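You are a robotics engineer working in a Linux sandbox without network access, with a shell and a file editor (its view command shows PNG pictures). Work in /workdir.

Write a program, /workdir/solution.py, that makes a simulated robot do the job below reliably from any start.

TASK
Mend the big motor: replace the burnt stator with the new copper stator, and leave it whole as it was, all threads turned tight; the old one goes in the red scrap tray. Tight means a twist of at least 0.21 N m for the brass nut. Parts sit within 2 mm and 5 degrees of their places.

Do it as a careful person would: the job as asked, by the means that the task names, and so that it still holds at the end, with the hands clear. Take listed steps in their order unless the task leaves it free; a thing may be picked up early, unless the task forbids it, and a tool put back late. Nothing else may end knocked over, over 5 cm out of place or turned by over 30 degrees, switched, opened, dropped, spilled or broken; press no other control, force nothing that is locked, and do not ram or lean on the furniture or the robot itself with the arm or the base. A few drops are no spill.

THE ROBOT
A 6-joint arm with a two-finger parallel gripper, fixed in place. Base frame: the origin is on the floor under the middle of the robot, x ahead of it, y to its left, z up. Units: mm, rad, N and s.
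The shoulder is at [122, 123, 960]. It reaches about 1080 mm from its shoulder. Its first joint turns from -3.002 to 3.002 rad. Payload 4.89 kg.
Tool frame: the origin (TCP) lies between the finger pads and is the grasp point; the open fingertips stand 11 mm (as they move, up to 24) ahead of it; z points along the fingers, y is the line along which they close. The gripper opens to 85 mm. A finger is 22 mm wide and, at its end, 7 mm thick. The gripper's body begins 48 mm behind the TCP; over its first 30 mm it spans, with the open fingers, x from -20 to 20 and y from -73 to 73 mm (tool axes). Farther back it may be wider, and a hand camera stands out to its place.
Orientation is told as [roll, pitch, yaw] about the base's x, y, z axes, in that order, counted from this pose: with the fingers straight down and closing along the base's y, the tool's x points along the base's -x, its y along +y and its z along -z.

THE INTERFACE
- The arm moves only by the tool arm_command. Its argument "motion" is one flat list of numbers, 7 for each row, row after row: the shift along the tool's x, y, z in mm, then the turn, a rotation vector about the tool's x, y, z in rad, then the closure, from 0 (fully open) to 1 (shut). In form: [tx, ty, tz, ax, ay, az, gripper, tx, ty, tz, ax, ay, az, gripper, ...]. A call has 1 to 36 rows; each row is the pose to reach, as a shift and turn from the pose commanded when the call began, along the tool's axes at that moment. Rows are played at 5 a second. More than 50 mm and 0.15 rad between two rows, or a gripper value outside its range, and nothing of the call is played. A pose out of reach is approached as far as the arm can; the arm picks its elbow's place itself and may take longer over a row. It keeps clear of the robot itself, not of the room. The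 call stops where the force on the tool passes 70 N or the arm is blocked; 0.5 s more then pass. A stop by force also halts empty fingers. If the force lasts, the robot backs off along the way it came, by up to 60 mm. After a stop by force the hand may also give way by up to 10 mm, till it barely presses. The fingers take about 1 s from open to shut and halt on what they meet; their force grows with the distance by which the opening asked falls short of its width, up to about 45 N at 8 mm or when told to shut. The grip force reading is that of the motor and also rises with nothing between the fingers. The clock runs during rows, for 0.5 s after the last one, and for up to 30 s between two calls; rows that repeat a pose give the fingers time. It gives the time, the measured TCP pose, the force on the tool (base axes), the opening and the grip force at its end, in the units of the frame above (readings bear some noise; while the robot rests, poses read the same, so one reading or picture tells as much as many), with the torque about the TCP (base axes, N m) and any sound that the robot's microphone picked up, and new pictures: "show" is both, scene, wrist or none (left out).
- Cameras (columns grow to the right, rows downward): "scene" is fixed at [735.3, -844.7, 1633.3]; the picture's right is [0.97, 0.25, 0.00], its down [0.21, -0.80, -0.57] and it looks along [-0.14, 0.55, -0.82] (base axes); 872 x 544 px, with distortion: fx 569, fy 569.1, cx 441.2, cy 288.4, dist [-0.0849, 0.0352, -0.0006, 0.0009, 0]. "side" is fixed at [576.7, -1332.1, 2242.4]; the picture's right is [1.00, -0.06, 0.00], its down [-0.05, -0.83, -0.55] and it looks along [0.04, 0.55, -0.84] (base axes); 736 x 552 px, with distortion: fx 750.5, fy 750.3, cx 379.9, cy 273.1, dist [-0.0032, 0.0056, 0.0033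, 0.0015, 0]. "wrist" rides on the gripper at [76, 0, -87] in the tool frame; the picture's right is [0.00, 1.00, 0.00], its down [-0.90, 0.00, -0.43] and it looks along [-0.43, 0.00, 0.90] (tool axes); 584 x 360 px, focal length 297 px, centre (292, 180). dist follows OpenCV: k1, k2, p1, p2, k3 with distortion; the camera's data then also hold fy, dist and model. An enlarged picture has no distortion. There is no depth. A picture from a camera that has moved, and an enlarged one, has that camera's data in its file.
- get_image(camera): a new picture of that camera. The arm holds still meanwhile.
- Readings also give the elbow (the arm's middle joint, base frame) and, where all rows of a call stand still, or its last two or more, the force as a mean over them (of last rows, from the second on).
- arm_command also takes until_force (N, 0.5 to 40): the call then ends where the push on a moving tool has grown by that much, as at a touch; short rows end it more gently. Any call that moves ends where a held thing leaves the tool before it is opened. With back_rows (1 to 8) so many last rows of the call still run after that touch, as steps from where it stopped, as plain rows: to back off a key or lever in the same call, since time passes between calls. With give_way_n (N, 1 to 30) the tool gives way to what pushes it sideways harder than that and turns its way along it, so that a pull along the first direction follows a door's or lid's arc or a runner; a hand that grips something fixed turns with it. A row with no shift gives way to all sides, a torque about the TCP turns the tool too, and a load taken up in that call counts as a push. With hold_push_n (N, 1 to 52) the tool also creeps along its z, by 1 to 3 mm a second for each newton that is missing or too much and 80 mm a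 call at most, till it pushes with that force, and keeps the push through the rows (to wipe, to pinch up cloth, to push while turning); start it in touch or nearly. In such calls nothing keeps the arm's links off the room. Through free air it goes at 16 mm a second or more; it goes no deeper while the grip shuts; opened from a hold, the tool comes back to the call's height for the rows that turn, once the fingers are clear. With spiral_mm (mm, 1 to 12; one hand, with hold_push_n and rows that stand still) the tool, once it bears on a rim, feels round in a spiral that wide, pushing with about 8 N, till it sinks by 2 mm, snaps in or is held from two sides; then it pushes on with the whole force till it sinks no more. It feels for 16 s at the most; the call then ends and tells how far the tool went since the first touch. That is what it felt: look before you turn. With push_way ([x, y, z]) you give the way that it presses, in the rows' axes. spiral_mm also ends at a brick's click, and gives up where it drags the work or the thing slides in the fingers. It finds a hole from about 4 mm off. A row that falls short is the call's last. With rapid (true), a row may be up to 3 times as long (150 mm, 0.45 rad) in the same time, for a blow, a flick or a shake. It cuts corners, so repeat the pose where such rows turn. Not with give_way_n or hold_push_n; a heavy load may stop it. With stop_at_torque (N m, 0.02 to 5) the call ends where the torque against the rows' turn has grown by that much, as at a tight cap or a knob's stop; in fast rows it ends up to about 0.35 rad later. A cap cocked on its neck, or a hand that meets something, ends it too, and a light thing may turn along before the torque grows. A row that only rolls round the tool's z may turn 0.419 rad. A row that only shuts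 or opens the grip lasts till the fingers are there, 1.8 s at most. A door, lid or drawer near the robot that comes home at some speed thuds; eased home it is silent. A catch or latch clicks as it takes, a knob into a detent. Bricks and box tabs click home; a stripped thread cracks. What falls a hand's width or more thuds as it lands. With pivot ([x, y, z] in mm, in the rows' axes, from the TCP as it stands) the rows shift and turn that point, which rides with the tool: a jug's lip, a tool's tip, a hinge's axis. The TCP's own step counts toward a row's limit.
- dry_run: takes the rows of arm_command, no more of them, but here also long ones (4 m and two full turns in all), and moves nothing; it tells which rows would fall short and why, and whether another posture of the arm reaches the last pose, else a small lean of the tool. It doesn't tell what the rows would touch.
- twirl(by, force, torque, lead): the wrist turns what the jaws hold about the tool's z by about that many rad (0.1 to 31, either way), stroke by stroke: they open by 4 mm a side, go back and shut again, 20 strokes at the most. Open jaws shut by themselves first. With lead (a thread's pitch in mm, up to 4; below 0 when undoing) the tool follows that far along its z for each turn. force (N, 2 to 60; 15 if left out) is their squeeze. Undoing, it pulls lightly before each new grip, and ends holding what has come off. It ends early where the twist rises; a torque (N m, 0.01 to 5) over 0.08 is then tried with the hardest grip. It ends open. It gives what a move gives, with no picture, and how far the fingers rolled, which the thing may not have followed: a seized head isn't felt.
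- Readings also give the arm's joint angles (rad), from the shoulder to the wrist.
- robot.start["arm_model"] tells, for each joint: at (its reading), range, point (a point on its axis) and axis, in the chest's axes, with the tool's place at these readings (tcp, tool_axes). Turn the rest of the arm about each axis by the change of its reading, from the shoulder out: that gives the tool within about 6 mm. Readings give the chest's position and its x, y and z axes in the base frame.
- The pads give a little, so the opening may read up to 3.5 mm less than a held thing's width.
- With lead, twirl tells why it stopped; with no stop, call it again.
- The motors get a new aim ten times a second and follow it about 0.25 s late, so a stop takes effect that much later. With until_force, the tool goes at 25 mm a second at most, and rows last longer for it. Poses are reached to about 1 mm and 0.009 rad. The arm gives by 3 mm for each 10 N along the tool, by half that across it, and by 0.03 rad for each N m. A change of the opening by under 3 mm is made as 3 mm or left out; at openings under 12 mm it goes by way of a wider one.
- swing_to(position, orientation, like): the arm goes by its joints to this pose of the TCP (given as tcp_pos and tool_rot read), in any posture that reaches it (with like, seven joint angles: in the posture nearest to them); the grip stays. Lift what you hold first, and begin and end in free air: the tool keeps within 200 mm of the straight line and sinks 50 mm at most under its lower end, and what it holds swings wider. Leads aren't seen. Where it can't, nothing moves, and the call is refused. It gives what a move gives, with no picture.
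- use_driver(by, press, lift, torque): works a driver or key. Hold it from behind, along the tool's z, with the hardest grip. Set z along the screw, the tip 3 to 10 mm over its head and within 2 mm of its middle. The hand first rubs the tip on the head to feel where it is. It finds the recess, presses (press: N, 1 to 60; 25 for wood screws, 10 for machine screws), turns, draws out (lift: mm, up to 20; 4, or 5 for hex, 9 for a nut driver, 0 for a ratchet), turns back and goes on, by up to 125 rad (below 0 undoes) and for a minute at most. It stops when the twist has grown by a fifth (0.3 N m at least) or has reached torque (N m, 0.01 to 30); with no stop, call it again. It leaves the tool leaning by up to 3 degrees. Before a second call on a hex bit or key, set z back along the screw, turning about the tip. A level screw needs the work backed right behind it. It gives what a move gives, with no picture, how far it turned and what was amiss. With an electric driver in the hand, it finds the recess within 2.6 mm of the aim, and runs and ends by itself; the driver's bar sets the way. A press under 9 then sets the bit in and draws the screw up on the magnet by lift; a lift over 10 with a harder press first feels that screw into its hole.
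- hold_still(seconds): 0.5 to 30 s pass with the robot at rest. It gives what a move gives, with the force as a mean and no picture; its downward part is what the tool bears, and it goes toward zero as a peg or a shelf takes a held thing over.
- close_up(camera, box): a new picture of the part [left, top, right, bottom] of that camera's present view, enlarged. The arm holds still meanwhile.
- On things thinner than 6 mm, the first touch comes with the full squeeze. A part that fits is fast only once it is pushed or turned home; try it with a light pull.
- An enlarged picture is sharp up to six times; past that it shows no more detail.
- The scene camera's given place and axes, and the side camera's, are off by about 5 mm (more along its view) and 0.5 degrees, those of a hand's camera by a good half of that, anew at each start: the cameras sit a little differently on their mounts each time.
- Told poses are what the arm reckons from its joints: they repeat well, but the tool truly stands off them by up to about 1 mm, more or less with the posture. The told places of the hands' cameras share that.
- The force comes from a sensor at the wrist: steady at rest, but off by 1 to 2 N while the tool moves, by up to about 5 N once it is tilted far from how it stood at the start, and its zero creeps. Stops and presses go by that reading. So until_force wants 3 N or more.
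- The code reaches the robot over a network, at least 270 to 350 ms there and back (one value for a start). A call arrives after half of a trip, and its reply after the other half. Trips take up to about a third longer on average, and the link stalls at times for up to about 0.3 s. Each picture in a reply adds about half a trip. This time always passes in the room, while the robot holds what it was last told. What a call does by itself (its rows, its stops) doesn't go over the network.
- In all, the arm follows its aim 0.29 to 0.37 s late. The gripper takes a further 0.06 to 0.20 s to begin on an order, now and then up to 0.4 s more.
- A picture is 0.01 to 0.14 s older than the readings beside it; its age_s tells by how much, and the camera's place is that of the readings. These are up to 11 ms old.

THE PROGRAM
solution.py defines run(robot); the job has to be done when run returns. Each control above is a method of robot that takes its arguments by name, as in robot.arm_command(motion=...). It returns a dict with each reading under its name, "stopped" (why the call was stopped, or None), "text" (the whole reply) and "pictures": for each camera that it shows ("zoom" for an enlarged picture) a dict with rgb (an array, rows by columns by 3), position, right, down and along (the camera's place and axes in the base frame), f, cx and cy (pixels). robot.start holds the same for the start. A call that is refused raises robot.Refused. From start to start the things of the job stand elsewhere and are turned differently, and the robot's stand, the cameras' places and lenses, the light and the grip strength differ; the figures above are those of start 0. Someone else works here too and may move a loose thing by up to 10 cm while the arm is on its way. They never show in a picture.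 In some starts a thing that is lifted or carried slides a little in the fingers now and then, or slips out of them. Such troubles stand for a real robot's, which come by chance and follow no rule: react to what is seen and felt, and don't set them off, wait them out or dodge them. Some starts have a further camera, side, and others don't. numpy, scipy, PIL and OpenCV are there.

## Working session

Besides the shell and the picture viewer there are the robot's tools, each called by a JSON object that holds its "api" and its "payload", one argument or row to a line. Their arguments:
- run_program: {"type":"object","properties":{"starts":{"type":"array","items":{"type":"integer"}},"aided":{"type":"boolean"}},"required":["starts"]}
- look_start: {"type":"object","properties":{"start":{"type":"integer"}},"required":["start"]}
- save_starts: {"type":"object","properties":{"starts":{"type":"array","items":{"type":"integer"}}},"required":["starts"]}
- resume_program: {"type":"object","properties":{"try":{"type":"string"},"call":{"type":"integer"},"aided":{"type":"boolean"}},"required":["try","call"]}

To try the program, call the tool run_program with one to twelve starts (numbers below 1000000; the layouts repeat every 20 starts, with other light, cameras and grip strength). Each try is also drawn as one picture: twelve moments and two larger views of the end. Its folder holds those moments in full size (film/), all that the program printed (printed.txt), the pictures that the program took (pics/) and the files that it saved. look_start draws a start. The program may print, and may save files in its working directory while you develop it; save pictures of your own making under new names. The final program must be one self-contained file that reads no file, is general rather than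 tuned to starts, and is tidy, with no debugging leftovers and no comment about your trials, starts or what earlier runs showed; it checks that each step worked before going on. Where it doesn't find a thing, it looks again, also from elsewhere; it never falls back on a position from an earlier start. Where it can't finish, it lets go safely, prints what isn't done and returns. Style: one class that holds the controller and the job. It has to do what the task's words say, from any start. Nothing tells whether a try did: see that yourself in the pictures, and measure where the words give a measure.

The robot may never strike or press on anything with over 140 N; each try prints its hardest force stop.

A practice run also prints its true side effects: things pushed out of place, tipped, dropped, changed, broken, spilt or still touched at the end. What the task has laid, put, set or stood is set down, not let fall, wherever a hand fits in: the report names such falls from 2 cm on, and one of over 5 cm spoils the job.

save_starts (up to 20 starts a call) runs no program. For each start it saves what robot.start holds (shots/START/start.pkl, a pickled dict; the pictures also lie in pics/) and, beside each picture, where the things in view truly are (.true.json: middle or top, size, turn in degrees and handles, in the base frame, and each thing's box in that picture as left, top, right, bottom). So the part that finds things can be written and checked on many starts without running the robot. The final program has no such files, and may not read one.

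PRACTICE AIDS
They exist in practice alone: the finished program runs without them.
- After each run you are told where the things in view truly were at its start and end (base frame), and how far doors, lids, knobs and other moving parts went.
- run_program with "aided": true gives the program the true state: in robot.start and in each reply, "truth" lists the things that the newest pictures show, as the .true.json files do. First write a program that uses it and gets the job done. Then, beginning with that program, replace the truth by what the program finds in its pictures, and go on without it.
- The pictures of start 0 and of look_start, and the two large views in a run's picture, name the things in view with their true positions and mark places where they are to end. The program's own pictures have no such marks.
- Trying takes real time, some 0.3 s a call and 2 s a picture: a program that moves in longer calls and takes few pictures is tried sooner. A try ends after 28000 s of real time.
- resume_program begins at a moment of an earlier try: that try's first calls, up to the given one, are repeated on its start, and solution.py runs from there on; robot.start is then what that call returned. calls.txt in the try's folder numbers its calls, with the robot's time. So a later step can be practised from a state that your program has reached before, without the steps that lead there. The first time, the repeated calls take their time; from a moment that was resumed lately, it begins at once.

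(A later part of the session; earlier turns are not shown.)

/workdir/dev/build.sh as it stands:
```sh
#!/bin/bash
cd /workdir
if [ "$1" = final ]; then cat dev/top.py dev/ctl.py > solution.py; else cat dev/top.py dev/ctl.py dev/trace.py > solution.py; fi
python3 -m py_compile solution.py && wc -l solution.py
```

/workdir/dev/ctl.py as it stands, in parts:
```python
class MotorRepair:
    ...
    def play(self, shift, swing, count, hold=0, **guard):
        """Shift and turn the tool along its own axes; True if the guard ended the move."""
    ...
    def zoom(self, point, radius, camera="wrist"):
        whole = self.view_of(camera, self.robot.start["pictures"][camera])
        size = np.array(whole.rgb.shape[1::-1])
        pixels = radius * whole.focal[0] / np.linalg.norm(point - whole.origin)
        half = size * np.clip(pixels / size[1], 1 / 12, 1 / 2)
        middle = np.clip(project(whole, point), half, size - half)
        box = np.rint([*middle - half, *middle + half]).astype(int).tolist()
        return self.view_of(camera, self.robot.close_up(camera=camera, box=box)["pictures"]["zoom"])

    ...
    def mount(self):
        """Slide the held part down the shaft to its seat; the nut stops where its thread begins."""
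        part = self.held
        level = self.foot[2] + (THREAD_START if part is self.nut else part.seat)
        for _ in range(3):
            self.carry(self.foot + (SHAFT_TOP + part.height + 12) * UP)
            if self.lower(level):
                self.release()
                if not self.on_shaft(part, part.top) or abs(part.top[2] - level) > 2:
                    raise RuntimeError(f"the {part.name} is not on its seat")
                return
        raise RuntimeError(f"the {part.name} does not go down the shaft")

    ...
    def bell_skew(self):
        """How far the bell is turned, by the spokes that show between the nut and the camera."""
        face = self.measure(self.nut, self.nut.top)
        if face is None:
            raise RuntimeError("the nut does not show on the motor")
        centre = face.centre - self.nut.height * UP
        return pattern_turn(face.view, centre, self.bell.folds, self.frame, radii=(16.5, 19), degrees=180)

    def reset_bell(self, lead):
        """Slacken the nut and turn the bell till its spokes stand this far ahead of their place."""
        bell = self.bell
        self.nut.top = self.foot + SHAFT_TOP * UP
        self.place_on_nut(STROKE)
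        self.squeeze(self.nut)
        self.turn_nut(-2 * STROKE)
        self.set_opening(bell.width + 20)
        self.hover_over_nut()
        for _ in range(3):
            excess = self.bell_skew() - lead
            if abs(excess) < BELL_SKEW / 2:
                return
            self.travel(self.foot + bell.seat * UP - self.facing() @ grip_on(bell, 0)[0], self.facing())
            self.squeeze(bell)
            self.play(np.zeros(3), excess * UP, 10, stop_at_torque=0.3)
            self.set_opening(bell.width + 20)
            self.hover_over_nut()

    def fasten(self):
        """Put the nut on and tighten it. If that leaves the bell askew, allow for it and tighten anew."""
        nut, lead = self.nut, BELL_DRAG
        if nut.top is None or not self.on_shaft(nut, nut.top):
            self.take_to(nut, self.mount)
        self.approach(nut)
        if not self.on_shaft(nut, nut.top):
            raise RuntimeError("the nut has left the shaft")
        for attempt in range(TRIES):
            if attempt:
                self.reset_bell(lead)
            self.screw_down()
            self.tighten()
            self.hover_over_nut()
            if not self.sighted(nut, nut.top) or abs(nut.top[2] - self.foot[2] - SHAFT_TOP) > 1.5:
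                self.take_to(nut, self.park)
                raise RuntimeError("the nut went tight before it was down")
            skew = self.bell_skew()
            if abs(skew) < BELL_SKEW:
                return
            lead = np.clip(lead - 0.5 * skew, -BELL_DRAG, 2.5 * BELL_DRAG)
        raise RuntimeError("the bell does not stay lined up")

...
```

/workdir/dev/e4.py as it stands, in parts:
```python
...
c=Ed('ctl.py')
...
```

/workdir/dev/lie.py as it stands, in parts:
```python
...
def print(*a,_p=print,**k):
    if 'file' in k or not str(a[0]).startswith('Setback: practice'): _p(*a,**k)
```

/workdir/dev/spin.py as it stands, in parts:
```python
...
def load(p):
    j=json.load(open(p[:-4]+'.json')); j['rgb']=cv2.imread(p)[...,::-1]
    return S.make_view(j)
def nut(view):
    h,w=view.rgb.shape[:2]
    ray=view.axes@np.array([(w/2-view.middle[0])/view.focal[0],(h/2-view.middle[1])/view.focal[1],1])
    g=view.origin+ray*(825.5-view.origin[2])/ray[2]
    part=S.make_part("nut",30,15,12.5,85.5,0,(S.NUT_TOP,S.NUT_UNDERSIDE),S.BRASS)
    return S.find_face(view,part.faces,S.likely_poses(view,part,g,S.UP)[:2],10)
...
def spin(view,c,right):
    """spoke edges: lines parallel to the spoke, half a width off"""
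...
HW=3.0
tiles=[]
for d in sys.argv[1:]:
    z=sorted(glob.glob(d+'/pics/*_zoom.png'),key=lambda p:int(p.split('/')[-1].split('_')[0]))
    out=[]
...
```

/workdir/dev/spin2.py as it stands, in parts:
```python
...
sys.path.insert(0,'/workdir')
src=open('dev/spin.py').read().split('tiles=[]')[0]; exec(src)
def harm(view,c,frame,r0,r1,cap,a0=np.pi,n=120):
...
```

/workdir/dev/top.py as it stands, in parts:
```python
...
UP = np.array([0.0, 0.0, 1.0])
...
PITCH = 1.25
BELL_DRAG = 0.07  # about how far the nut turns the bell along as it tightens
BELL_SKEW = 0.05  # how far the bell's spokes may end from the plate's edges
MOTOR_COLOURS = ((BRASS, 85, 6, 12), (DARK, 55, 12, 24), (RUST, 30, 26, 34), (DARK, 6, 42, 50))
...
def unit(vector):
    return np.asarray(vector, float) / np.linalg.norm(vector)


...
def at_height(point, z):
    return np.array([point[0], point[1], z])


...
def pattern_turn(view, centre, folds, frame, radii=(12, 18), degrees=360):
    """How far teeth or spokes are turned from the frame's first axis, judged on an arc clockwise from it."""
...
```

{"api": "run_program", "payload": {
  "starts": [500,501,502,503,504,505,506,507,508,509]
}}

```text
start 500: the program ran to its end; ended at 1418 s after 603 calls; force stops 0; side effects: none; picture: runs/040_start500/film.png
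truly, at the start (base frame, mm): copper stator middle [716.0, -549.0, 751.0], turned -61.0 degrees; large motor bell middle [679.0, -438.0, 795.0], turned -45.0 degrees; brass nut middle [679.0, -438.0, 818.0], turned -45.0 degrees; burnt stator middle [679.0, -438.0, 790.0], turned -45.0 degrees; red scrap tray top [566.0, -311.0, 744.0], turned -45.0 degrees
truly, at the end (base frame, mm): copper stator middle [679.0, -439.0, 790.0], turned -75.0 degrees; large motor bell middle [679.0, -438.0, 795.0], turned -43.0 degrees; brass nut middle [679.0, -438.0, 818.0], turned -32.0 degrees; burnt stator middle [565.0, -311.0, 755.0], turned -45.0 degrees; red scrap tray top [566.0, -311.0, 744.0], turned -45.0 degrees; red banana plug middle [886.0, -681.0, 746.0], turned -45.0 degrees; red scrap tray middle [566.0, -311.0, 752.0], turned -45.0 degrees; red test lead middle [852.0, -760.0, 743.0]; leaflet middle [850.0, -291.0, 873.0], turned -45.0 degrees; red banana plug middle [930.0, -725.0, 746.0], turned -45.0 degrees
Setback: the nut slipped out of the fingers.
The motor has its copper stator, the nut is tight and the burnt stator is in the tray.

start 501: the program ran to its end; ended at 1220 s after 549 calls; force stops 0; side effects: none; picture: runs/040_start501/film.png
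truly, at the start (base frame, mm): copper stator middle [862.0, -586.0, 751.0], turned 5.0 degrees; large motor bell middle [750.0, -438.0, 795.0], turned -45.0 degrees; brass nut middle [750.0, -438.0, 818.0], turned -45.0 degrees; burnt stator middle [750.0, -438.0, 790.0], turned -45.0 degrees; red scrap tray top [636.0, -311.0, 744.0], turned -45.0 degrees; door lever middle [679.0, 130.0, 1021.0], turned to -0.0 degrees (shut 0.0, open 40.0); door middle [475.0, 334.0, 999.0], turned to 0.0 degrees (shut 0.0, open 100.0)
truly, at the end (base frame, mm): copper stator middle [750.0, -438.0, 790.0], turned 15.0 degrees; large motor bell middle [750.0, -438.0, 795.0], turned -46.0 degrees; brass nut middle [750.0, -438.0, 818.0], turned -53.0 degrees; burnt stator middle [635.0, -310.0, 755.0], turned -42.0 degrees; red scrap tray top [636.0, -311.0, 744.0], turned -45.0 degrees; red banana plug middle [957.0, -681.0, 746.0], turned -45.0 degrees; red scrap tray middle [636.0, -311.0, 752.0], turned -45.0 degrees; leaflet middle [925.0, -303.0, 873.0], turned -45.0 degrees; red test lead middle [922.0, -760.0, 743.0]; red banana plug middle [1001.0, -725.0, 746.0], turned -45.0 degrees
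truly, parts that move: door lever turns from 0 (shut) to 40 (open) degrees: -0 at the start, -0 to -0 on the way, -0 at the end; door turns from 0 (shut) to 100 (open) degrees: 0 at the start, 0 to 0 on the way, 0 at the end
Setback: the bell slipped out of the fingers.
The motor has its copper stator, the nut is tight and the burnt stator is in the tray.

start 502: the program ran to its end; ended at 698 s after 329 calls; force stops 0; side effects: none; picture: runs/040_start502/film.png
truly, at the start (base frame, mm): copper stator middle [690.0, -488.0, 751.0], turned -131.0 degrees; large motor bell middle [643.0, -544.0, 795.0], turned -45.0 degrees; brass nut middle [643.0, -544.0, 818.0], turned -45.0 degrees; burnt stator middle [643.0, -544.0, 790.0], turned -45.0 degrees; red scrap tray top [530.0, -417.0, 744.0], turned -45.0 degrees; door lever middle [573.0, 24.0, 1021.0], turned to -0.0 degrees (shut 0.0, open 40.0); red scrap tray middle [530.0, -417.0, 752.0], turned -45.0 degrees; leaflet middle [782.0, -386.0, 873.0], turned -46.0 degrees
truly, at the end (base frame, mm): copper stator middle [644.0, -545.0, 790.0], turned -135.0 degrees; large motor bell middle [643.0, -544.0, 795.0], turned -45.0 degrees; brass nut middle [643.0, -544.0, 818.0], turned -41.0 degrees; burnt stator middle [531.0, -416.0, 755.0], turned -45.0 degrees; red scrap tray top [530.0, -417.0, 744.0], turned -45.0 degrees; red banana plug middle [851.0, -787.0, 746.0], turned -45.0 degrees; red scrap tray middle [530.0, -417.0, 752.0], turned -45.0 degrees; leaflet middle [782.0, -386.0, 873.0], turned -46.0 degrees; red test lead middle [816.0, -866.0, 743.0]; red banana plug middle [894.0, -831.0, 746.0], turned -45.0 degrees; black banana plug middle [931.0, -868.0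, 746.0], turned -45.0 degrees
truly, parts that move: door lever turns from 0 (shut) to 40 (open) degrees: -0 at the start, -0 to -0 on the way, -0 at the end
The motor has its copper stator, the nut is tight and the burnt stator is in the tray.

start 503: the program ran to its end; ended at 613 s after 313 calls; force stops 0; side effects: none; picture: runs/040_start503/film.png
truly, at the start (base frame, mm): copper stator middle [619.0, -471.0, 751.0], turned -126.0 degrees; large motor bell middle [643.0, -332.0, 795.0], turned -45.0 degrees; brass nut middle [643.0, -332.0, 818.0], turned -45.0 degrees; burnt stator middle [643.0, -332.0, 790.0], turned -45.0 degrees; red scrap tray top [530.0, -205.0, 744.0], turned -45.0 degrees
truly, at the end (base frame, mm): copper stator middle [644.0, -332.0, 790.0], turned -134.0 degrees; large motor bell middle [643.0, -332.0, 795.0], turned -42.0 degrees; brass nut middle [643.0, -332.0, 818.0], turned -57.0 degrees; burnt stator middle [531.0, -204.0, 755.0], turned -45.0 degrees; red scrap tray top [530.0, -205.0, 744.0], turned -45.0 degrees; leaflet middle [758.0, -185.0, 873.0], turned -46.0 degrees; red banana plug middle [851.0, -575.0, 746.0], turned -45.0 degrees; red scrap tray middle [530.0, -205.0, 752.0], turned -45.0 degrees; red test lead middle [816.0, -654.0, 743.0]; red banana plug middle [894.0, -619.0, 746.0], turned -45.0 degrees
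Setback: the nut slipped out of the fingers.
The motor has its copper stator, the nut is tight and the burnt stator is in the tray.

start 504: the program ran to its end; ended at 809 s after 372 calls; force stops 0; side effects: none; picture: runs/040_start504/film.png
truly, at the start (base frame, mm): copper stator middle [494.0, -495.0, 751.0], turned 38.0 degrees; large motor bell middle [608.0, -368.0, 795.0], turned -45.0 degrees; brass nut middle [608.0, -368.0, 818.0], turned -45.0 degrees; burnt stator middle [608.0, -368.0, 790.0], turned -45.0 degrees; red scrap tray top [495.0, -240.0, 744.0], turned -45.0 degrees; red scrap tray middle [495.0, -240.0, 752.0], turned -45.0 degrees; leaflet middle [762.0, -222.0, 873.0], turned -40.0 degrees
truly, at the end (base frame, mm): copper stator middle [608.0, -368.0, 790.0], turned 45.0 degrees; large motor bell middle [608.0, -368.0, 795.0], turned -42.0 degrees; brass nut middle [608.0, -368.0, 818.0], turned -46.0 degrees; burnt stator middle [494.0, -242.0, 755.0], turned -45.0 degrees; red scrap tray top [495.0, -240.0, 744.0], turned -45.0 degrees; red banana plug middle [815.0, -610.0, 746.0], turned -45.0 degrees; red scrap tray middle [495.0, -240.0, 752.0], turned -45.0 degrees; leaflet middle [762.0, -222.0, 873.0], turned -40.0 degrees; red test lead middle [781.0, -689.0, 743.0]; red banana plug middle [859.0, -654.0, 746.0], turned -45.0 degrees
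The motor has its copper stator, the nut is tight and the burnt stator is in the tray.

start 505: the program ran to its end; ended at 945 s after 412 calls; force stops 0; side effects: none; picture: runs/040_start505/film.png
truly, at the start (base frame, mm): copper stator middle [613.0, -427.0, 751.0], turned -105.0 degrees; large motor bell middle [679.0, -297.0, 795.0], turned -45.0 degrees; brass nut middle [679.0, -297.0, 818.0], turned -45.0 degrees; burnt stator middle [679.0, -297.0, 790.0], turned -45.0 degrees; red scrap tray top [566.0, -170.0, 744.0], turned -45.0 degrees; red scrap tray middle [566.0, -170.0, 752.0], turned -45.0 degrees; leaflet middle [829.0, -148.0, 873.0], turned -49.0 degrees
truly, at the end (base frame, mm): copper stator middle [679.0, -297.0, 790.0], turned -105.0 degrees; large motor bell middle [679.0, -297.0, 795.0], turned -46.0 degrees; brass nut middle [679.0, -297.0, 818.0], turned -56.0 degrees; burnt stator middle [564.0, -171.0, 755.0], turned -45.0 degrees; red scrap tray top [566.0, -170.0, 744.0], turned -45.0 degrees; red banana plug middle [886.0, -540.0, 746.0], turned -45.0 degrees; red scrap tray middle [566.0, -170.0, 752.0], turned -45.0 degrees; leaflet middle [829.0, -148.0, 873.0], turned -49.0 degrees; red test lead middle [852.0, -618.0, 743.0]; red banana plug middle [930.0, -583.0, 746.0], turned -45.0 degrees
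The motor has its copper stator, the nut is tight and the burnt stator is in the tray.

start 506: the program ran to its end; ended at 1293 s after 552 calls; force stops 0; side effects: none; picture: runs/040_start506/film.png
truly, at the start (base frame, mm): copper stator middle [862.0, -578.0, 751.0], turned 92.0 degrees; large motor bell middle [750.0, -438.0, 795.0], turned -45.0 degrees; brass nut middle [750.0, -438.0, 818.0], turned -45.0 degrees; burnt stator middle [750.0, -438.0, 790.0], turned -45.0 degrees; red scrap tray top [636.0, -311.0, 744.0], turned -45.0 degrees
truly, at the end (base frame, mm): copper stator middle [749.0, -439.0, 790.0], turned 105.0 degrees; large motor bell middle [750.0, -438.0, 795.0], turned -46.0 degrees; brass nut middle [750.0, -438.0, 818.0], turned -53.0 degrees; burnt stator middle [636.0, -311.0, 755.0], turned -45.0 degrees; red scrap tray top [636.0, -311.0, 744.0], turned -45.0 degrees; red banana plug middle [957.0, -681.0, 746.0], turned -45.0 degrees; red scrap tray middle [636.0, -311.0, 752.0], turned -45.0 degrees; red test lead middle [922.0, -760.0, 743.0]; leaflet middle [914.0, -289.0, 873.0], turned -44.0 degrees; red banana plug middle [1001.0, -725.0, 746.0], turned -45.0 degrees
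The motor has its copper stator, the nut is tight and the burnt stator is in the tray.

start 507: the program ran to its end; ended at 663 s after 337 calls; force stops 0; side effects: none; picture: runs/040_start507/film.png
truly, at the start (base frame, mm): copper stator middle [861.0, -460.0, 751.0], turned -112.0 degrees; large motor bell middle [750.0, -368.0, 795.0], turned -45.0 degrees; brass nut middle [750.0, -368.0, 818.0], turned -45.0 degrees; burnt stator middle [750.0, -368.0, 790.0], turned -45.0 degrees; red scrap tray top [636.0, -240.0, 744.0], turned -45.0 degrees
truly, at the end (base frame, mm): copper stator middle [749.0, -368.0, 790.0], turned -105.0 degrees; large motor bell middle [750.0, -368.0, 795.0], turned -44.0 degrees; brass nut middle [750.0, -368.0, 818.0], turned -54.0 degrees; burnt stator middle [636.0, -240.0, 755.0], turned -45.0 degrees; red scrap tray top [636.0, -240.0, 744.0], turned -45.0 degrees; leaflet middle [895.0, -235.0, 873.0], turned -41.0 degrees; red banana plug middle [957.0, -610.0, 746.0], turned -45.0 degrees; red scrap tray middle [636.0, -240.0, 752.0], turned -45.0 degrees; red test lead middle [922.0, -689.0, 743.0]; red banana plug middle [1001.0, -654.0, 746.0], turned -45.0 degrees
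Setback: the nut slipped out of the fingers.
The motor has its copper stator, the nut is tight and the burnt stator is in the tray.

start 508: the program ran to its end; ended at 857 s after 422 calls; force stops 0; side effects: repair nut on the floor; picture: runs/040_start508/film.png
truly, at the start (base frame, mm): copper stator middle [721.0, -547.0, 751.0], turned 60.0 degrees; large motor bell middle [643.0, -474.0, 795.0], turned -45.0 degrees; brass nut middle [643.0, -474.0, 818.0], turned -45.0 degrees; burnt stator middle [643.0, -474.0, 790.0], turned -45.0 degrees; red scrap tray top [530.0, -346.0, 744.0], turned -45.0 degrees
truly, at the end (base frame, mm): copper stator middle [721.0, -547.0, 751.0], turned 60.0 degrees; large motor bell middle [643.0, -474.0, 795.0], turned -43.0 degrees; brass nut middle [1049.0, -443.0, 15.0], turned -44.0 degrees; burnt stator middle [643.0, -474.0, 790.0], turned -45.0 degrees; red scrap tray top [530.0, -346.0, 744.0], turned -45.0 degrees; red scrap tray middle [530.0, -346.0, 752.0], turned -45.0 degrees; leaflet middle [814.0, -339.0, 873.0], turned -49.0 degrees; red banana plug middle [851.0, -716.0, 746.0], turned -45.0 degrees; red test lead middle [816.0, -795.0, 743.0]; red banana plug middle [894.0, -760.0, 746.0], turned -45.0 degrees
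Setback: the nut slipped out of the fingers.
Setback: the nut is not in sight.
Setback: the nut is not in sight.
Setback: the nut is not in sight.
Setback: the nut is not in sight.
Setback: the nut is not in sight.
Setback: the nut is not in sight.
Setback: the nut is not in sight.
Stopped: too many setbacks. Not done: take the nut off; take the bell off; scrap the burnt stator; fit the copper stator; fit the bell; tighten the nut with the bell lined up; draw the hand clear.

start 509: the program ran to its end; ended at 595 s after 287 calls; force stops 0; side effects: none; picture: runs/040_start509/film.png
truly, at the start (base frame, mm): copper stator middle [672.0, -552.0, 751.0], turned 124.0 degrees; large motor bell middle [608.0, -438.0, 795.0], turned -45.0 degrees; brass nut middle [608.0, -438.0, 818.0], turned -45.0 degrees; burnt stator middle [608.0, -438.0, 790.0], turned -45.0 degrees; red scrap tray top [495.0, -311.0, 744.0], turned -45.0 degrees
truly, at the end (base frame, mm): copper stator middle [608.0, -439.0, 790.0], turned 135.0 degrees; large motor bell middle [608.0, -438.0, 795.0], turned -44.0 degrees; brass nut middle [608.0, -438.0, 818.0], turned -42.0 degrees; burnt stator middle [492.0, -313.0, 755.0], turned -45.0 degrees; red scrap tray top [495.0, -311.0, 744.0], turned -45.0 degrees; red banana plug middle [815.0, -681.0, 746.0], turned -45.0 degrees; red scrap tray middle [495.0, -311.0, 752.0], turned -45.0 degrees; leaflet middle [804.0, -324.0, 873.0], turned -46.0 degrees; red test lead middle [781.0, -760.0, 743.0]; red banana plug middle [859.0, -725.0, 746.0], turned -45.0 degrees
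The motor has its copper stator, the nut is tight and the burnt stator is in the tray.
```

View /workdir/runs/040_start508/film.png

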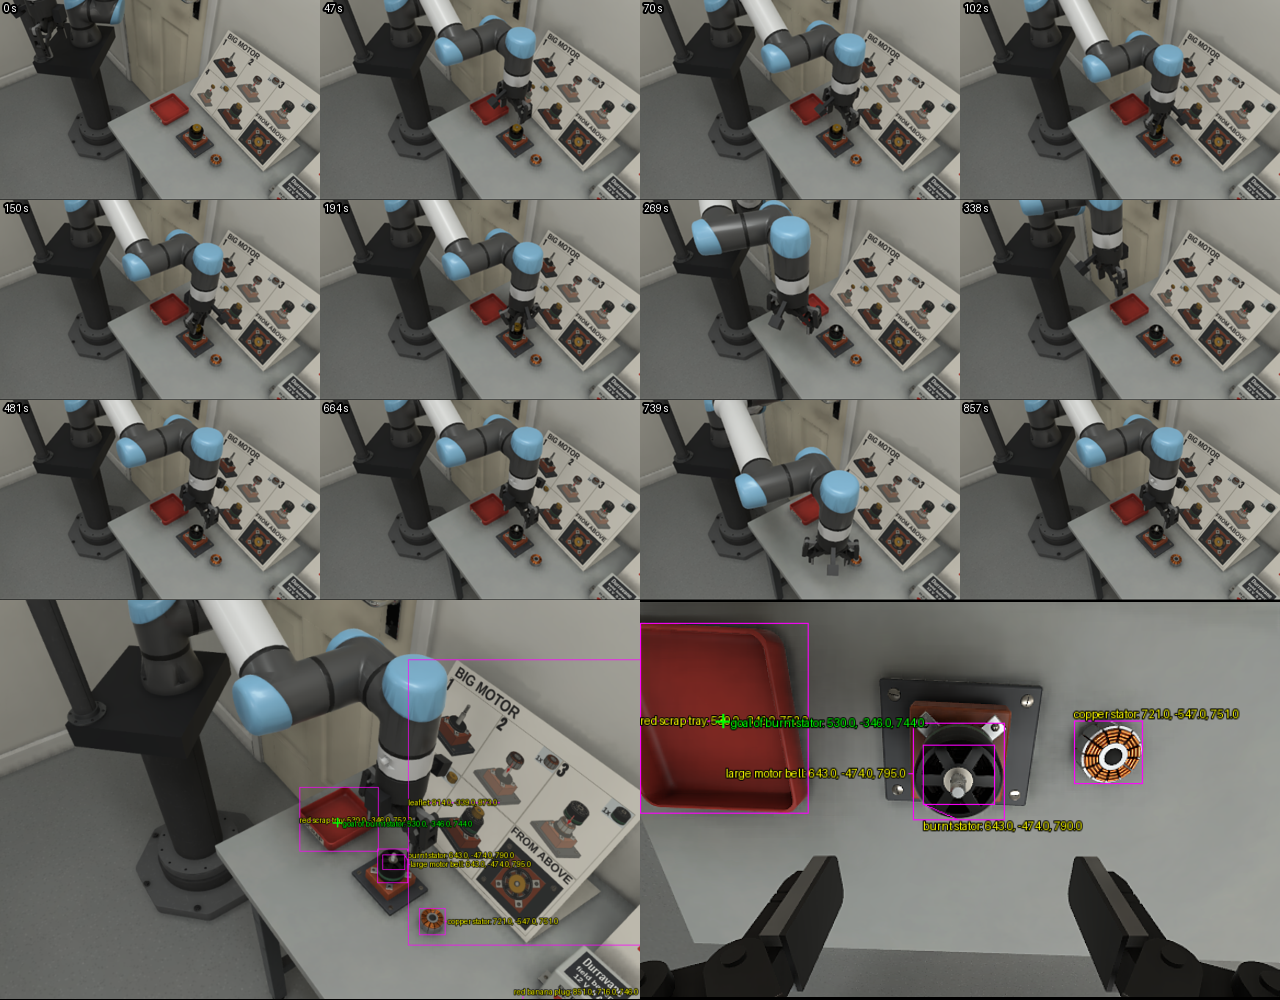

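```bash
cd /workdir && cat > dev/rounds.py <<'E'
import sys, glob, json, cv2, numpy as np
sys.path.insert(0,'/workdir')
src=open('dev/spin.py').read().split('tiles=[]')[0]; exec(src)
for d in sys.argv[1:]:
    calls=[l.split() for l in open(d+'/calls.txt') if l[0].isdigit()]
    names=[c[3] for c in calls]
    if 'twirl' not in names: continue
    first=names.index('twirl')
    seq=[i for i in range(first,len(names)) if names[i]=='close_up']
    z=sorted(glob.glob(d+'/pics/*_zoom.png'),key=lambda p:int(p.split('/')[-1].split('_')[0]))
    right=S.unit(S.at_height(load(z[2]).axes[:,0],0)); frame=np.column_stack([-right,-np.cross(S.UP,right),S.UP])
    out=''
    for i,p in zip(seq,z[-len(seq):]):
        if names[i+1]=='close_up': out+=' |T'; continue
        v=load(p); f=nut(v)
        out+=' %+.1f'%np.degrees(S.pattern_turn(v,f.centre-15*S.UP,6,frame,(16.5,19),180))
    print(d[-3:],out)
E
python3 dev/rounds.py runs/040_*
```

```text
500  |T +3.7 +5.8 +1.4 |T -3.9 -2.2 +4.2 |T +2.5 +4.6 +1.2 |T -3.7 -2.2 +5.1 |T +3.7 +5.6 +2.7 |T -3.4 -1.0 +5.0 |T +0.7
501  |T +2.9 +5.1 +2.3 |T -4.0 -2.1 +5.0 |T +3.3 +5.4 +2.0 |T -3.9 -2.2 +6.0 +5.1 |T -1.0
502  |T +3.1 +5.4 +1.8 |T -1.6
503  |T +3.3
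504  |T +2.9 +5.4 +2.4 |T -4.2 -2.2 +5.8 |T +2.6
505  |T +4.1 +6.3 +2.1 |T -4.3 -1.7 +5.0 |T +3.7 +5.8 +3.8 |T -1.8
506  |T +3.7 +6.6 +1.9 |T -4.8 -3.9 +5.8 |T +4.9 +7.1 +2.9 |T -3.8 -1.8 +5.8 |T +4.8 +6.8 +3.4 |T -2.5
507  |T +0.1
509  |T +1.2
```

```bash
cd /workdir && python3 - <<'E'
t=open('dev/top.py').read(); c=open('dev/ctl.py').read()
def sub(s,a,b):
    assert s.count(a)==1,(s.count(a),a); return s.replace(a,b)
t=sub(t,'BELL_DRAG = 0.07 ','BELL_DRAG = 0.06 ')
t=sub(t,'BELL_SKEW = 0.05 ','BELL_SKEW = 0.055 ')
c=sub(c,'lead - 0.5 * skew, -BELL_DRAG, 2.5 * BELL_DRAG)','lead - 0.25 * skew, -BELL_DRAG, 3 * BELL_DRAG)')
c=sub(c,'''        for _ in range(3):
            excess = self.bell_skew() - lead
            if abs(excess) < BELL_SKEW / 2:''','''        for _ in range(4):
            excess = self.bell_skew() - lead
            if abs(excess) < BELL_SKEW / 5:''')
c=sub(c,'self.play(np.zeros(3), excess * UP, 10, stop_at_torque=0.3)','self.play(np.zeros(3), 0.85 * excess * UP, 10, stop_at_torque=0.3)')
open('dev/top.py','w').write(t); open('dev/ctl.py','w').write(c)
E
dev/build.sh final && cp solution.py dev/final_v5.py && md5sum solution.py
```

```text
1052 solution.py
ed355e91ba8d42fbea3cdbd8a59d92b6  solution.py
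```

{"api": "run_program", "payload": {
  "starts": [510,511,512,513,514,515,516,517,518,519]
}}

```text
start 510: the program ran to its end; ended at 577 s after 289 calls; force stops 0; side effects: none; picture: runs/041_start510/film.png
truly, at the start (base frame, mm): copper stator middle [736.0, -475.0, 751.0], turned 109.0 degrees; large motor bell middle [643.0, -403.0, 795.0], turned -45.0 degrees; brass nut middle [643.0, -403.0, 818.0], turned -45.0 degrees; burnt stator middle [643.0, -403.0, 790.0], turned -45.0 degrees; red scrap tray top [530.0, -276.0, 744.0], turned -45.0 degrees; red scrap tray middle [530.0, -276.0, 752.0], turned -45.0 degrees; leaflet middle [803.0, -262.0, 873.0], turned -44.0 degrees
truly, at the end (base frame, mm): copper stator middle [644.0, -403.0, 790.0], turned 105.0 degrees; large motor bell middle [643.0, -403.0, 795.0], turned -44.0 degrees; brass nut middle [643.0, -403.0, 818.0], turned -47.0 degrees; burnt stator middle [529.0, -276.0, 755.0], turned -45.0 degrees; red scrap tray top [530.0, -276.0, 744.0], turned -45.0 degrees; red banana plug middle [851.0, -646.0, 746.0], turned -45.0 degrees; leaflet middle [803.0, -262.0, 873.0], turned -44.0 degrees; red scrap tray middle [530.0, -276.0, 752.0], turned -45.0 degrees; red test lead middle [816.0, -724.0, 743.0]; red banana plug middle [894.0, -689.0, 746.0], turned -45.0 degrees; black banana plug middle [931.0, -726.0, 746.0], turned -45.0 degrees
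The motor has its copper stator, the nut is tight and the burnt stator is in the tray.

start 511: the program ran to its end; ended at 577 s after 284 calls; force stops 0; side effects: none; picture: runs/041_start511/film.png
truly, at the start (base frame, mm): copper stator middle [663.0, -557.0, 751.0], turned 136.0 degrees; large motor bell middle [643.0, -403.0, 795.0], turned -45.0 degrees; brass nut middle [643.0, -403.0, 818.0], turned -45.0 degrees; burnt stator middle [643.0, -403.0, 790.0], turned -45.0 degrees; red scrap tray top [530.0, -276.0, 744.0], turned -45.0 degrees; red scrap tray middle [530.0, -276.0, 752.0], turned -45.0 degrees; leaflet middle [793.0, -255.0, 873.0], turned -47.0 degrees
truly, at the end (base frame, mm): copper stator middle [644.0, -403.0, 790.0], turned 135.0 degrees; large motor bell middle [643.0, -403.0, 795.0], turned -44.0 degrees; brass nut middle [643.0, -403.0, 818.0], turned -44.0 degrees; burnt stator middle [532.0, -275.0, 755.0], turned -45.0 degrees; red scrap tray top [530.0, -276.0, 744.0], turned -45.0 degrees; red banana plug middle [851.0, -646.0, 746.0], turned -45.0 degrees; red scrap tray middle [530.0, -276.0, 752.0], turned -45.0 degrees; leaflet middle [793.0, -255.0, 873.0], turned -47.0 degrees; red test lead middle [816.0, -724.0, 743.0]; red banana plug middle [894.0, -689.0, 746.0], turned -45.0 degrees
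The motor has its copper stator, the nut is tight and the burnt stator is in the tray.

start 512: the program ran to its end; ended at 589 s after 285 calls; force stops 0; side effects: none; picture: runs/041_start512/film.png
truly, at the start (base frame, mm): copper stator middle [502.0, -552.0, 751.0], turned -100.0 degrees; large motor bell middle [573.0, -403.0, 795.0], turned -45.0 degrees; brass nut middle [573.0, -403.0, 818.0], turned -45.0 degrees; burnt stator middle [573.0, -403.0, 790.0], turned -45.0 degrees; red scrap tray top [460.0, -276.0, 744.0], turned -45.0 degrees; door lever middle [503.0, 165.0, 1021.0], turned to -0.0 degrees (shut 0.0, open 40.0); door middle [298.0, 369.0, 999.0], turned to 0.0 degrees (shut 0.0, open 100.0)
truly, at the end (base frame, mm): copper stator middle [573.0, -403.0, 790.0], turned -104.0 degrees; large motor bell middle [573.0, -403.0, 795.0], turned -44.0 degrees; brass nut middle [573.0, -403.0, 818.0], turned -42.0 degrees; burnt stator middle [459.0, -277.0, 755.0], turned -45.0 degrees; red scrap tray top [460.0, -276.0, 744.0], turned -45.0 degrees; leaflet middle [764.0, -303.0, 873.0], turned -44.0 degrees; red banana plug middle [780.0, -646.0, 746.0], turned -45.0 degrees; red scrap tray middle [460.0, -276.0, 752.0], turned -45.0 degrees; red test lead middle [745.0, -724.0, 743.0]; red banana plug middle [824.0, -689.0, 746.0], turned -45.0 degrees; black banana plug middle [861.0, -726.0, 746.0], turned -45.0 degrees
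truly, parts that move: door lever turns from 0 (shut) to 40 (open) degrees: -0 at the start, -0 to -0 on the way, -0 at the end; door turns from 0 (shut) to 100 (open) degrees: 0 at the start, 0 to 0 on the way, 0 at the end
The motor has its copper stator, the nut is tight and the burnt stator is in the tray.

start 513: the program ran to its end; ended at 704 s after 355 calls; force stops 0; side effects: none; picture: runs/041_start513/film.png
truly, at the start (base frame, mm): copper stator middle [849.0, -565.0, 751.0], turned -2.0 degrees; large motor bell middle [750.0, -438.0, 795.0], turned -45.0 degrees; brass nut middle [750.0, -438.0, 818.0], turned -45.0 degrees; burnt stator middle [750.0, -438.0, 790.0], turned -45.0 degrees; red scrap tray top [636.0, -311.0, 744.0], turned -45.0 degrees; door lever middle [679.0, 130.0, 1021.0], turned to -0.0 degrees (shut 0.0, open 40.0); red scrap tray middle [636.0, -311.0, 752.0], turned -45.0 degrees; door middle [475.0, 334.0, 999.0], turned to 0.0 degrees (shut 0.0, open 100.0)
truly, at the end (base frame, mm): copper stator middle [750.0, -438.0, 790.0], turned 16.0 degrees; large motor bell middle [750.0, -438.0, 795.0], turned -42.0 degrees; brass nut middle [750.0, -438.0, 818.0], turned -53.0 degrees; burnt stator middle [637.0, -311.0, 755.0], turned -44.0 degrees; red scrap tray top [636.0, -311.0, 744.0], turned -45.0 degrees; red banana plug middle [957.0, -681.0, 746.0], turned -45.0 degrees; red scrap tray middle [636.0, -311.0, 752.0], turned -45.0 degrees; red test lead middle [922.0, -760.0, 743.0]; leaflet middle [899.0, -276.0, 873.0], turned -44.0 degrees; red banana plug middle [1001.0, -725.0, 746.0], turned -45.0 degrees; black banana plug middle [1037.0, -762.0, 746.0], turned -45.0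 degrees
truly, parts that move: door lever turns from 0 (shut) to 40 (open) degrees: -0 at the start, -0 to -0 on the way, -0 at the end; door turns from 0 (shut) to 100 (open) degrees: 0 at the start, 0 to 0 on the way, 0 at the end
The motor has its copper stator, the nut is tight and the burnt stator is in the tray.

start 514: the program ran to its end; ended at 728 s after 343 calls; force stops 0; side effects: none; picture: runs/041_start514/film.png
truly, at the start (base frame, mm): copper stator middle [626.0, -590.0, 751.0], turned 29.0 degrees; large motor bell middle [679.0, -438.0, 795.0], turned -45.0 degrees; brass nut middle [679.0, -438.0, 818.0], turned -45.0 degrees; burnt stator middle [679.0, -438.0, 790.0], turned -45.0 degrees; red scrap tray top [566.0, -311.0, 744.0], turned -45.0 degrees; door lever middle [609.0, 130.0, 1021.0], turned to -0.0 degrees (shut 0.0, open 40.0); red scrap tray middle [566.0, -311.0, 752.0], turned -45.0 degrees; leaflet middle [830.0, -291.0, 873.0], turned -49.0 degrees
truly, at the end (base frame, mm): copper stator middle [679.0, -439.0, 790.0], turned 16.0 degrees; large motor bell middle [679.0, -438.0, 795.0], turned -43.0 degrees; brass nut middle [679.0, -438.0, 818.0], turned -87.0 degrees; burnt stator middle [565.0, -310.0, 755.0], turned -45.0 degrees; red scrap tray top [566.0, -311.0, 744.0], turned -45.0 degrees; red banana plug middle [886.0, -681.0, 746.0], turned -45.0 degrees; red scrap tray middle [566.0, -311.0, 752.0], turned -45.0 degrees; leaflet middle [830.0, -291.0, 873.0], turned -49.0 degrees; red test lead middle [852.0, -760.0, 743.0]; red banana plug middle [930.0, -725.0, 746.0], turned -45.0 degrees; black banana plug middle [967.0, -762.0, 746.0], turned -45.0 degrees
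truly, parts that move: door lever turns from 0 (shut) to 40 (open) degrees: -0 at the start, -0 to -0 on the way, -0 at the end
Setback: the nut slipped out of the fingers.
Setback: the nut slipped out of the fingers.
The motor has its copper stator, the nut is tight and the burnt stator is in the tray.

start 515: the program ran to its end; ended at 935 s after 423 calls; force stops 0; side effects: none; picture: runs/041_start515/film.png
truly, at the start (base frame, mm): copper stator middle [728.0, -460.0, 751.0], turned 57.0 degrees; large motor bell middle [643.0, -332.0, 795.0], turned -45.0 degrees; brass nut middle [643.0, -332.0, 818.0], turned -45.0 degrees; burnt stator middle [643.0, -332.0, 790.0], turned -45.0 degrees; red scrap tray top [530.0, -205.0, 744.0], turned -45.0 degrees; door lever middle [573.0, 236.0, 1021.0], turned to -0.0 degrees (shut 0.0, open 40.0); red scrap tray middle [530.0, -205.0, 752.0], turned -45.0 degrees; leaflet middle [819.0, -216.0, 873.0], turned -51.0 degrees
truly, at the end (base frame, mm): copper stator middle [644.0, -332.0, 790.0], turned 45.0 degrees; large motor bell middle [643.0, -332.0, 795.0], turned -46.0 degrees; brass nut middle [643.0, -332.0, 818.0], turned -48.0 degrees; burnt stator middle [532.0, -205.0, 755.0], turned -45.0 degrees; red scrap tray top [530.0, -205.0, 744.0], turned -45.0 degrees; leaflet middle [819.0, -216.0, 873.0], turned -51.0 degrees; red banana plug middle [851.0, -575.0, 746.0], turned -45.0 degrees; red scrap tray middle [530.0, -205.0, 752.0], turned -45.0 degrees; red test lead middle [816.0, -654.0, 743.0]; red banana plug middle [894.0, -619.0, 746.0], turned -45.0 degrees
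truly, parts that move: door lever turns from 0 (shut) to 40 (open) degrees: -0 at the start, -0 to -0 on the way, -0 at the end
Setback: the burnt stator slipped out of the fingers.
The motor has its copper stator, the nut is tight and the burnt stator is in the tray.

start 516: the program ran to its end; ended at 694 s after 328 calls; force stops 0; side effects: none; picture: runs/041_start516/film.png
truly, at the start (base frame, mm): copper stator middle [663.0, -464.0, 751.0], turned 115.0 degrees; large motor bell middle [643.0, -332.0, 795.0], turned -45.0 degrees; brass nut middle [643.0, -332.0, 818.0], turned -45.0 degrees; burnt stator middle [643.0, -332.0, 790.0], turned -45.0 degrees; red scrap tray top [530.0, -205.0, 744.0], turned -45.0 degrees; red scrap tray middle [530.0, -205.0, 752.0], turned -45.0 degrees; door lever middle [573.0, 236.0, 1021.0], turned to -0.0 degrees (shut 0.0, open 40.0); leaflet middle [811.0, -226.0, 873.0], turned -42.0 degrees
truly, at the end (base frame, mm): copper stator middle [644.0, -332.0, 790.0], turned 106.0 degrees; large motor bell middle [643.0, -332.0, 795.0], turned -45.0 degrees; brass nut middle [643.0, -332.0, 818.0], turned -51.0 degrees; burnt stator middle [529.0, -207.0, 755.0], turned -45.0 degrees; red scrap tray top [530.0, -205.0, 744.0], turned -45.0 degrees; leaflet middle [811.0, -226.0, 873.0], turned -42.0 degrees; red banana plug middle [851.0, -575.0, 746.0], turned -45.0 degrees; red scrap tray middle [530.0, -205.0, 752.0], turned -45.0 degrees; red test lead middle [816.0, -654.0, 743.0]; red banana plug middle [894.0, -619.0, 746.0], turned -45.0 degrees
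truly, parts that move: door lever turns from 0 (shut) to 40 (open) degrees: -0 at the start, -0 to -0 on the way, -0 at the end
The motor has its copper stator, the nut is tight and the burnt stator is in the tray.

start 517: the program ran to its end; ended at 788 s after 358 calls; force stops 0; side effects: none; picture: runs/041_start517/film.png
truly, at the start (base frame, mm): copper stator middle [481.0, -541.0, 751.0], turned 141.0 degrees; large motor bell middle [573.0, -403.0, 795.0], turned -45.0 degrees; brass nut middle [573.0, -403.0, 818.0], turned -45.0 degrees; burnt stator middle [573.0, -403.0, 790.0], turned -45.0 degrees; red scrap tray top [460.0, -276.0, 744.0], turned -45.0 degrees; leaflet middle [717.0, -255.0, 873.0], turned -47.0 degrees; red scrap tray middle [460.0, -276.0, 752.0], turned -45.0 degrees
truly, at the end (base frame, mm): copper stator middle [573.0, -403.0, 790.0], turned 135.0 degrees; large motor bell middle [573.0, -403.0, 795.0], turned -43.0 degrees; brass nut middle [573.0, -403.0, 818.0], turned -43.0 degrees; burnt stator middle [459.0, -275.0, 755.0], turned -45.0 degrees; red scrap tray top [460.0, -276.0, 744.0], turned -45.0 degrees; red banana plug middle [780.0, -646.0, 746.0], turned -45.0 degrees; leaflet middle [717.0, -255.0, 873.0], turned -47.0 degrees; red scrap tray middle [460.0, -276.0, 752.0], turned -45.0 degrees; red test lead middle [745.0, -724.0, 743.0]; red banana plug middle [824.0, -689.0, 746.0], turned -45.0 degrees
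The motor has its copper stator, the nut is tight and the burnt stator is in the tray.

start 518: the program ran to its end; ended at 834 s after 402 calls; force stops 0; side effects: none; picture: runs/041_start518/film.png
truly, at the start (base frame, mm): copper stator middle [669.0, -544.0, 751.0], turned -122.0 degrees; large motor bell middle [679.0, -438.0, 795.0], turned -45.0 degrees; brass nut middle [679.0, -438.0, 818.0], turned -45.0 degrees; red scrap tray top [566.0, -311.0, 744.0], turned -45.0 degrees
truly, at the end (base frame, mm): copper stator middle [679.0, -439.0, 790.0], turned -133.0 degrees; large motor bell middle [679.0, -438.0, 795.0], turned -46.0 degrees; brass nut middle [679.0, -438.0, 818.0], turned -54.0 degrees; burnt stator middle [565.0, -313.0, 755.0], turned -45.0 degrees; red scrap tray top [566.0, -311.0, 744.0], turned -45.0 degrees; red banana plug middle [886.0, -681.0, 746.0], turned -45.0 degrees; leaflet middle [848.0, -312.0, 873.0], turned -40.0 degrees; red scrap tray middle [566.0, -311.0, 752.0], turned -45.0 degrees; red test lead middle [852.0, -760.0, 743.0]; red banana plug middle [930.0, -725.0, 746.0], turned -45.0 degrees
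Setback: the copper stator slipped out of the fingers.
Setback: the copper stator slipped out of the fingers.
Setback: the copper stator slipped out of the fingers.
The motor has its copper stator, the nut is tight and the burnt stator is in the tray.

start 519: the program ran to its end; ended at 637 s after 314 calls; force stops 0; side effects: none; picture: runs/041_start519/film.png
truly, at the start (base frame, mm): copper stator middle [780.0, -584.0, 751.0], turned 113.0 degrees; large motor bell middle [714.0, -403.0, 795.0], turned -45.0 degrees; brass nut middle [714.0, -403.0, 818.0], turned -45.0 degrees; burnt stator middle [714.0, -403.0, 790.0], turned -45.0 degrees; red scrap tray top [601.0, -276.0, 744.0], turned -45.0 degrees; door lever middle [644.0, 165.0, 1021.0], turned to -0.0 degrees (shut 0.0, open 40.0); red scrap tray middle [601.0, -276.0, 752.0], turned -45.0 degrees; door middle [440.0, 369.0, 999.0], turned to 0.0 degrees (shut 0.0, open 100.0)
truly, at the end (base frame, mm): copper stator middle [714.0, -403.0, 790.0], turned 135.0 degrees; large motor bell middle [714.0, -403.0, 795.0], turned -44.0 degrees; brass nut middle [714.0, -403.0, 818.0], turned -54.0 degrees; burnt stator middle [602.0, -276.0, 755.0], turned -44.0 degrees; red scrap tray top [601.0, -276.0, 744.0], turned -45.0 degrees; leaflet middle [842.0, -258.0, 873.0], turned -48.0 degrees; red banana plug middle [921.0, -646.0, 746.0], turned -45.0 degrees; red scrap tray middle [601.0, -276.0, 752.0], turned -45.0 degrees; red test lead middle [887.0, -724.0, 743.0]; red banana plug middle [965.0, -689.0, 746.0], turned -45.0 degrees
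truly, parts that move: door lever turns from 0 (shut) to 40 (open) degrees: -0 at the start, -0 to -0 on the way, -0 at the end; door turns from 0 (shut) to 100 (open) degrees: 0 at the start, 0 to 0 on the way, 0 at the end
The motor has its copper stator, the nut is tight and the burnt stator is in the tray.
```

```bash
cd /workdir && python3 dev/rounds.py runs/041_*
```

```text
510  |T +1.1
511  |T +1.6
512  |T -0.5
513  |T +1.9
514  |T +2.0
515  |T +3.6 +6.5 +2.9 +1.3 +3.2 |T -4.3 -1.8 +2.1 +3.2 |T -2.2
516  |T +3.7 +5.7 +2.9 |T -1.3
517  |T -3.7 -0.2 +3.8 |T +2.1
518  |T +4.8 +6.4 +2.1 |T -1.8
519  |T +0.7
```

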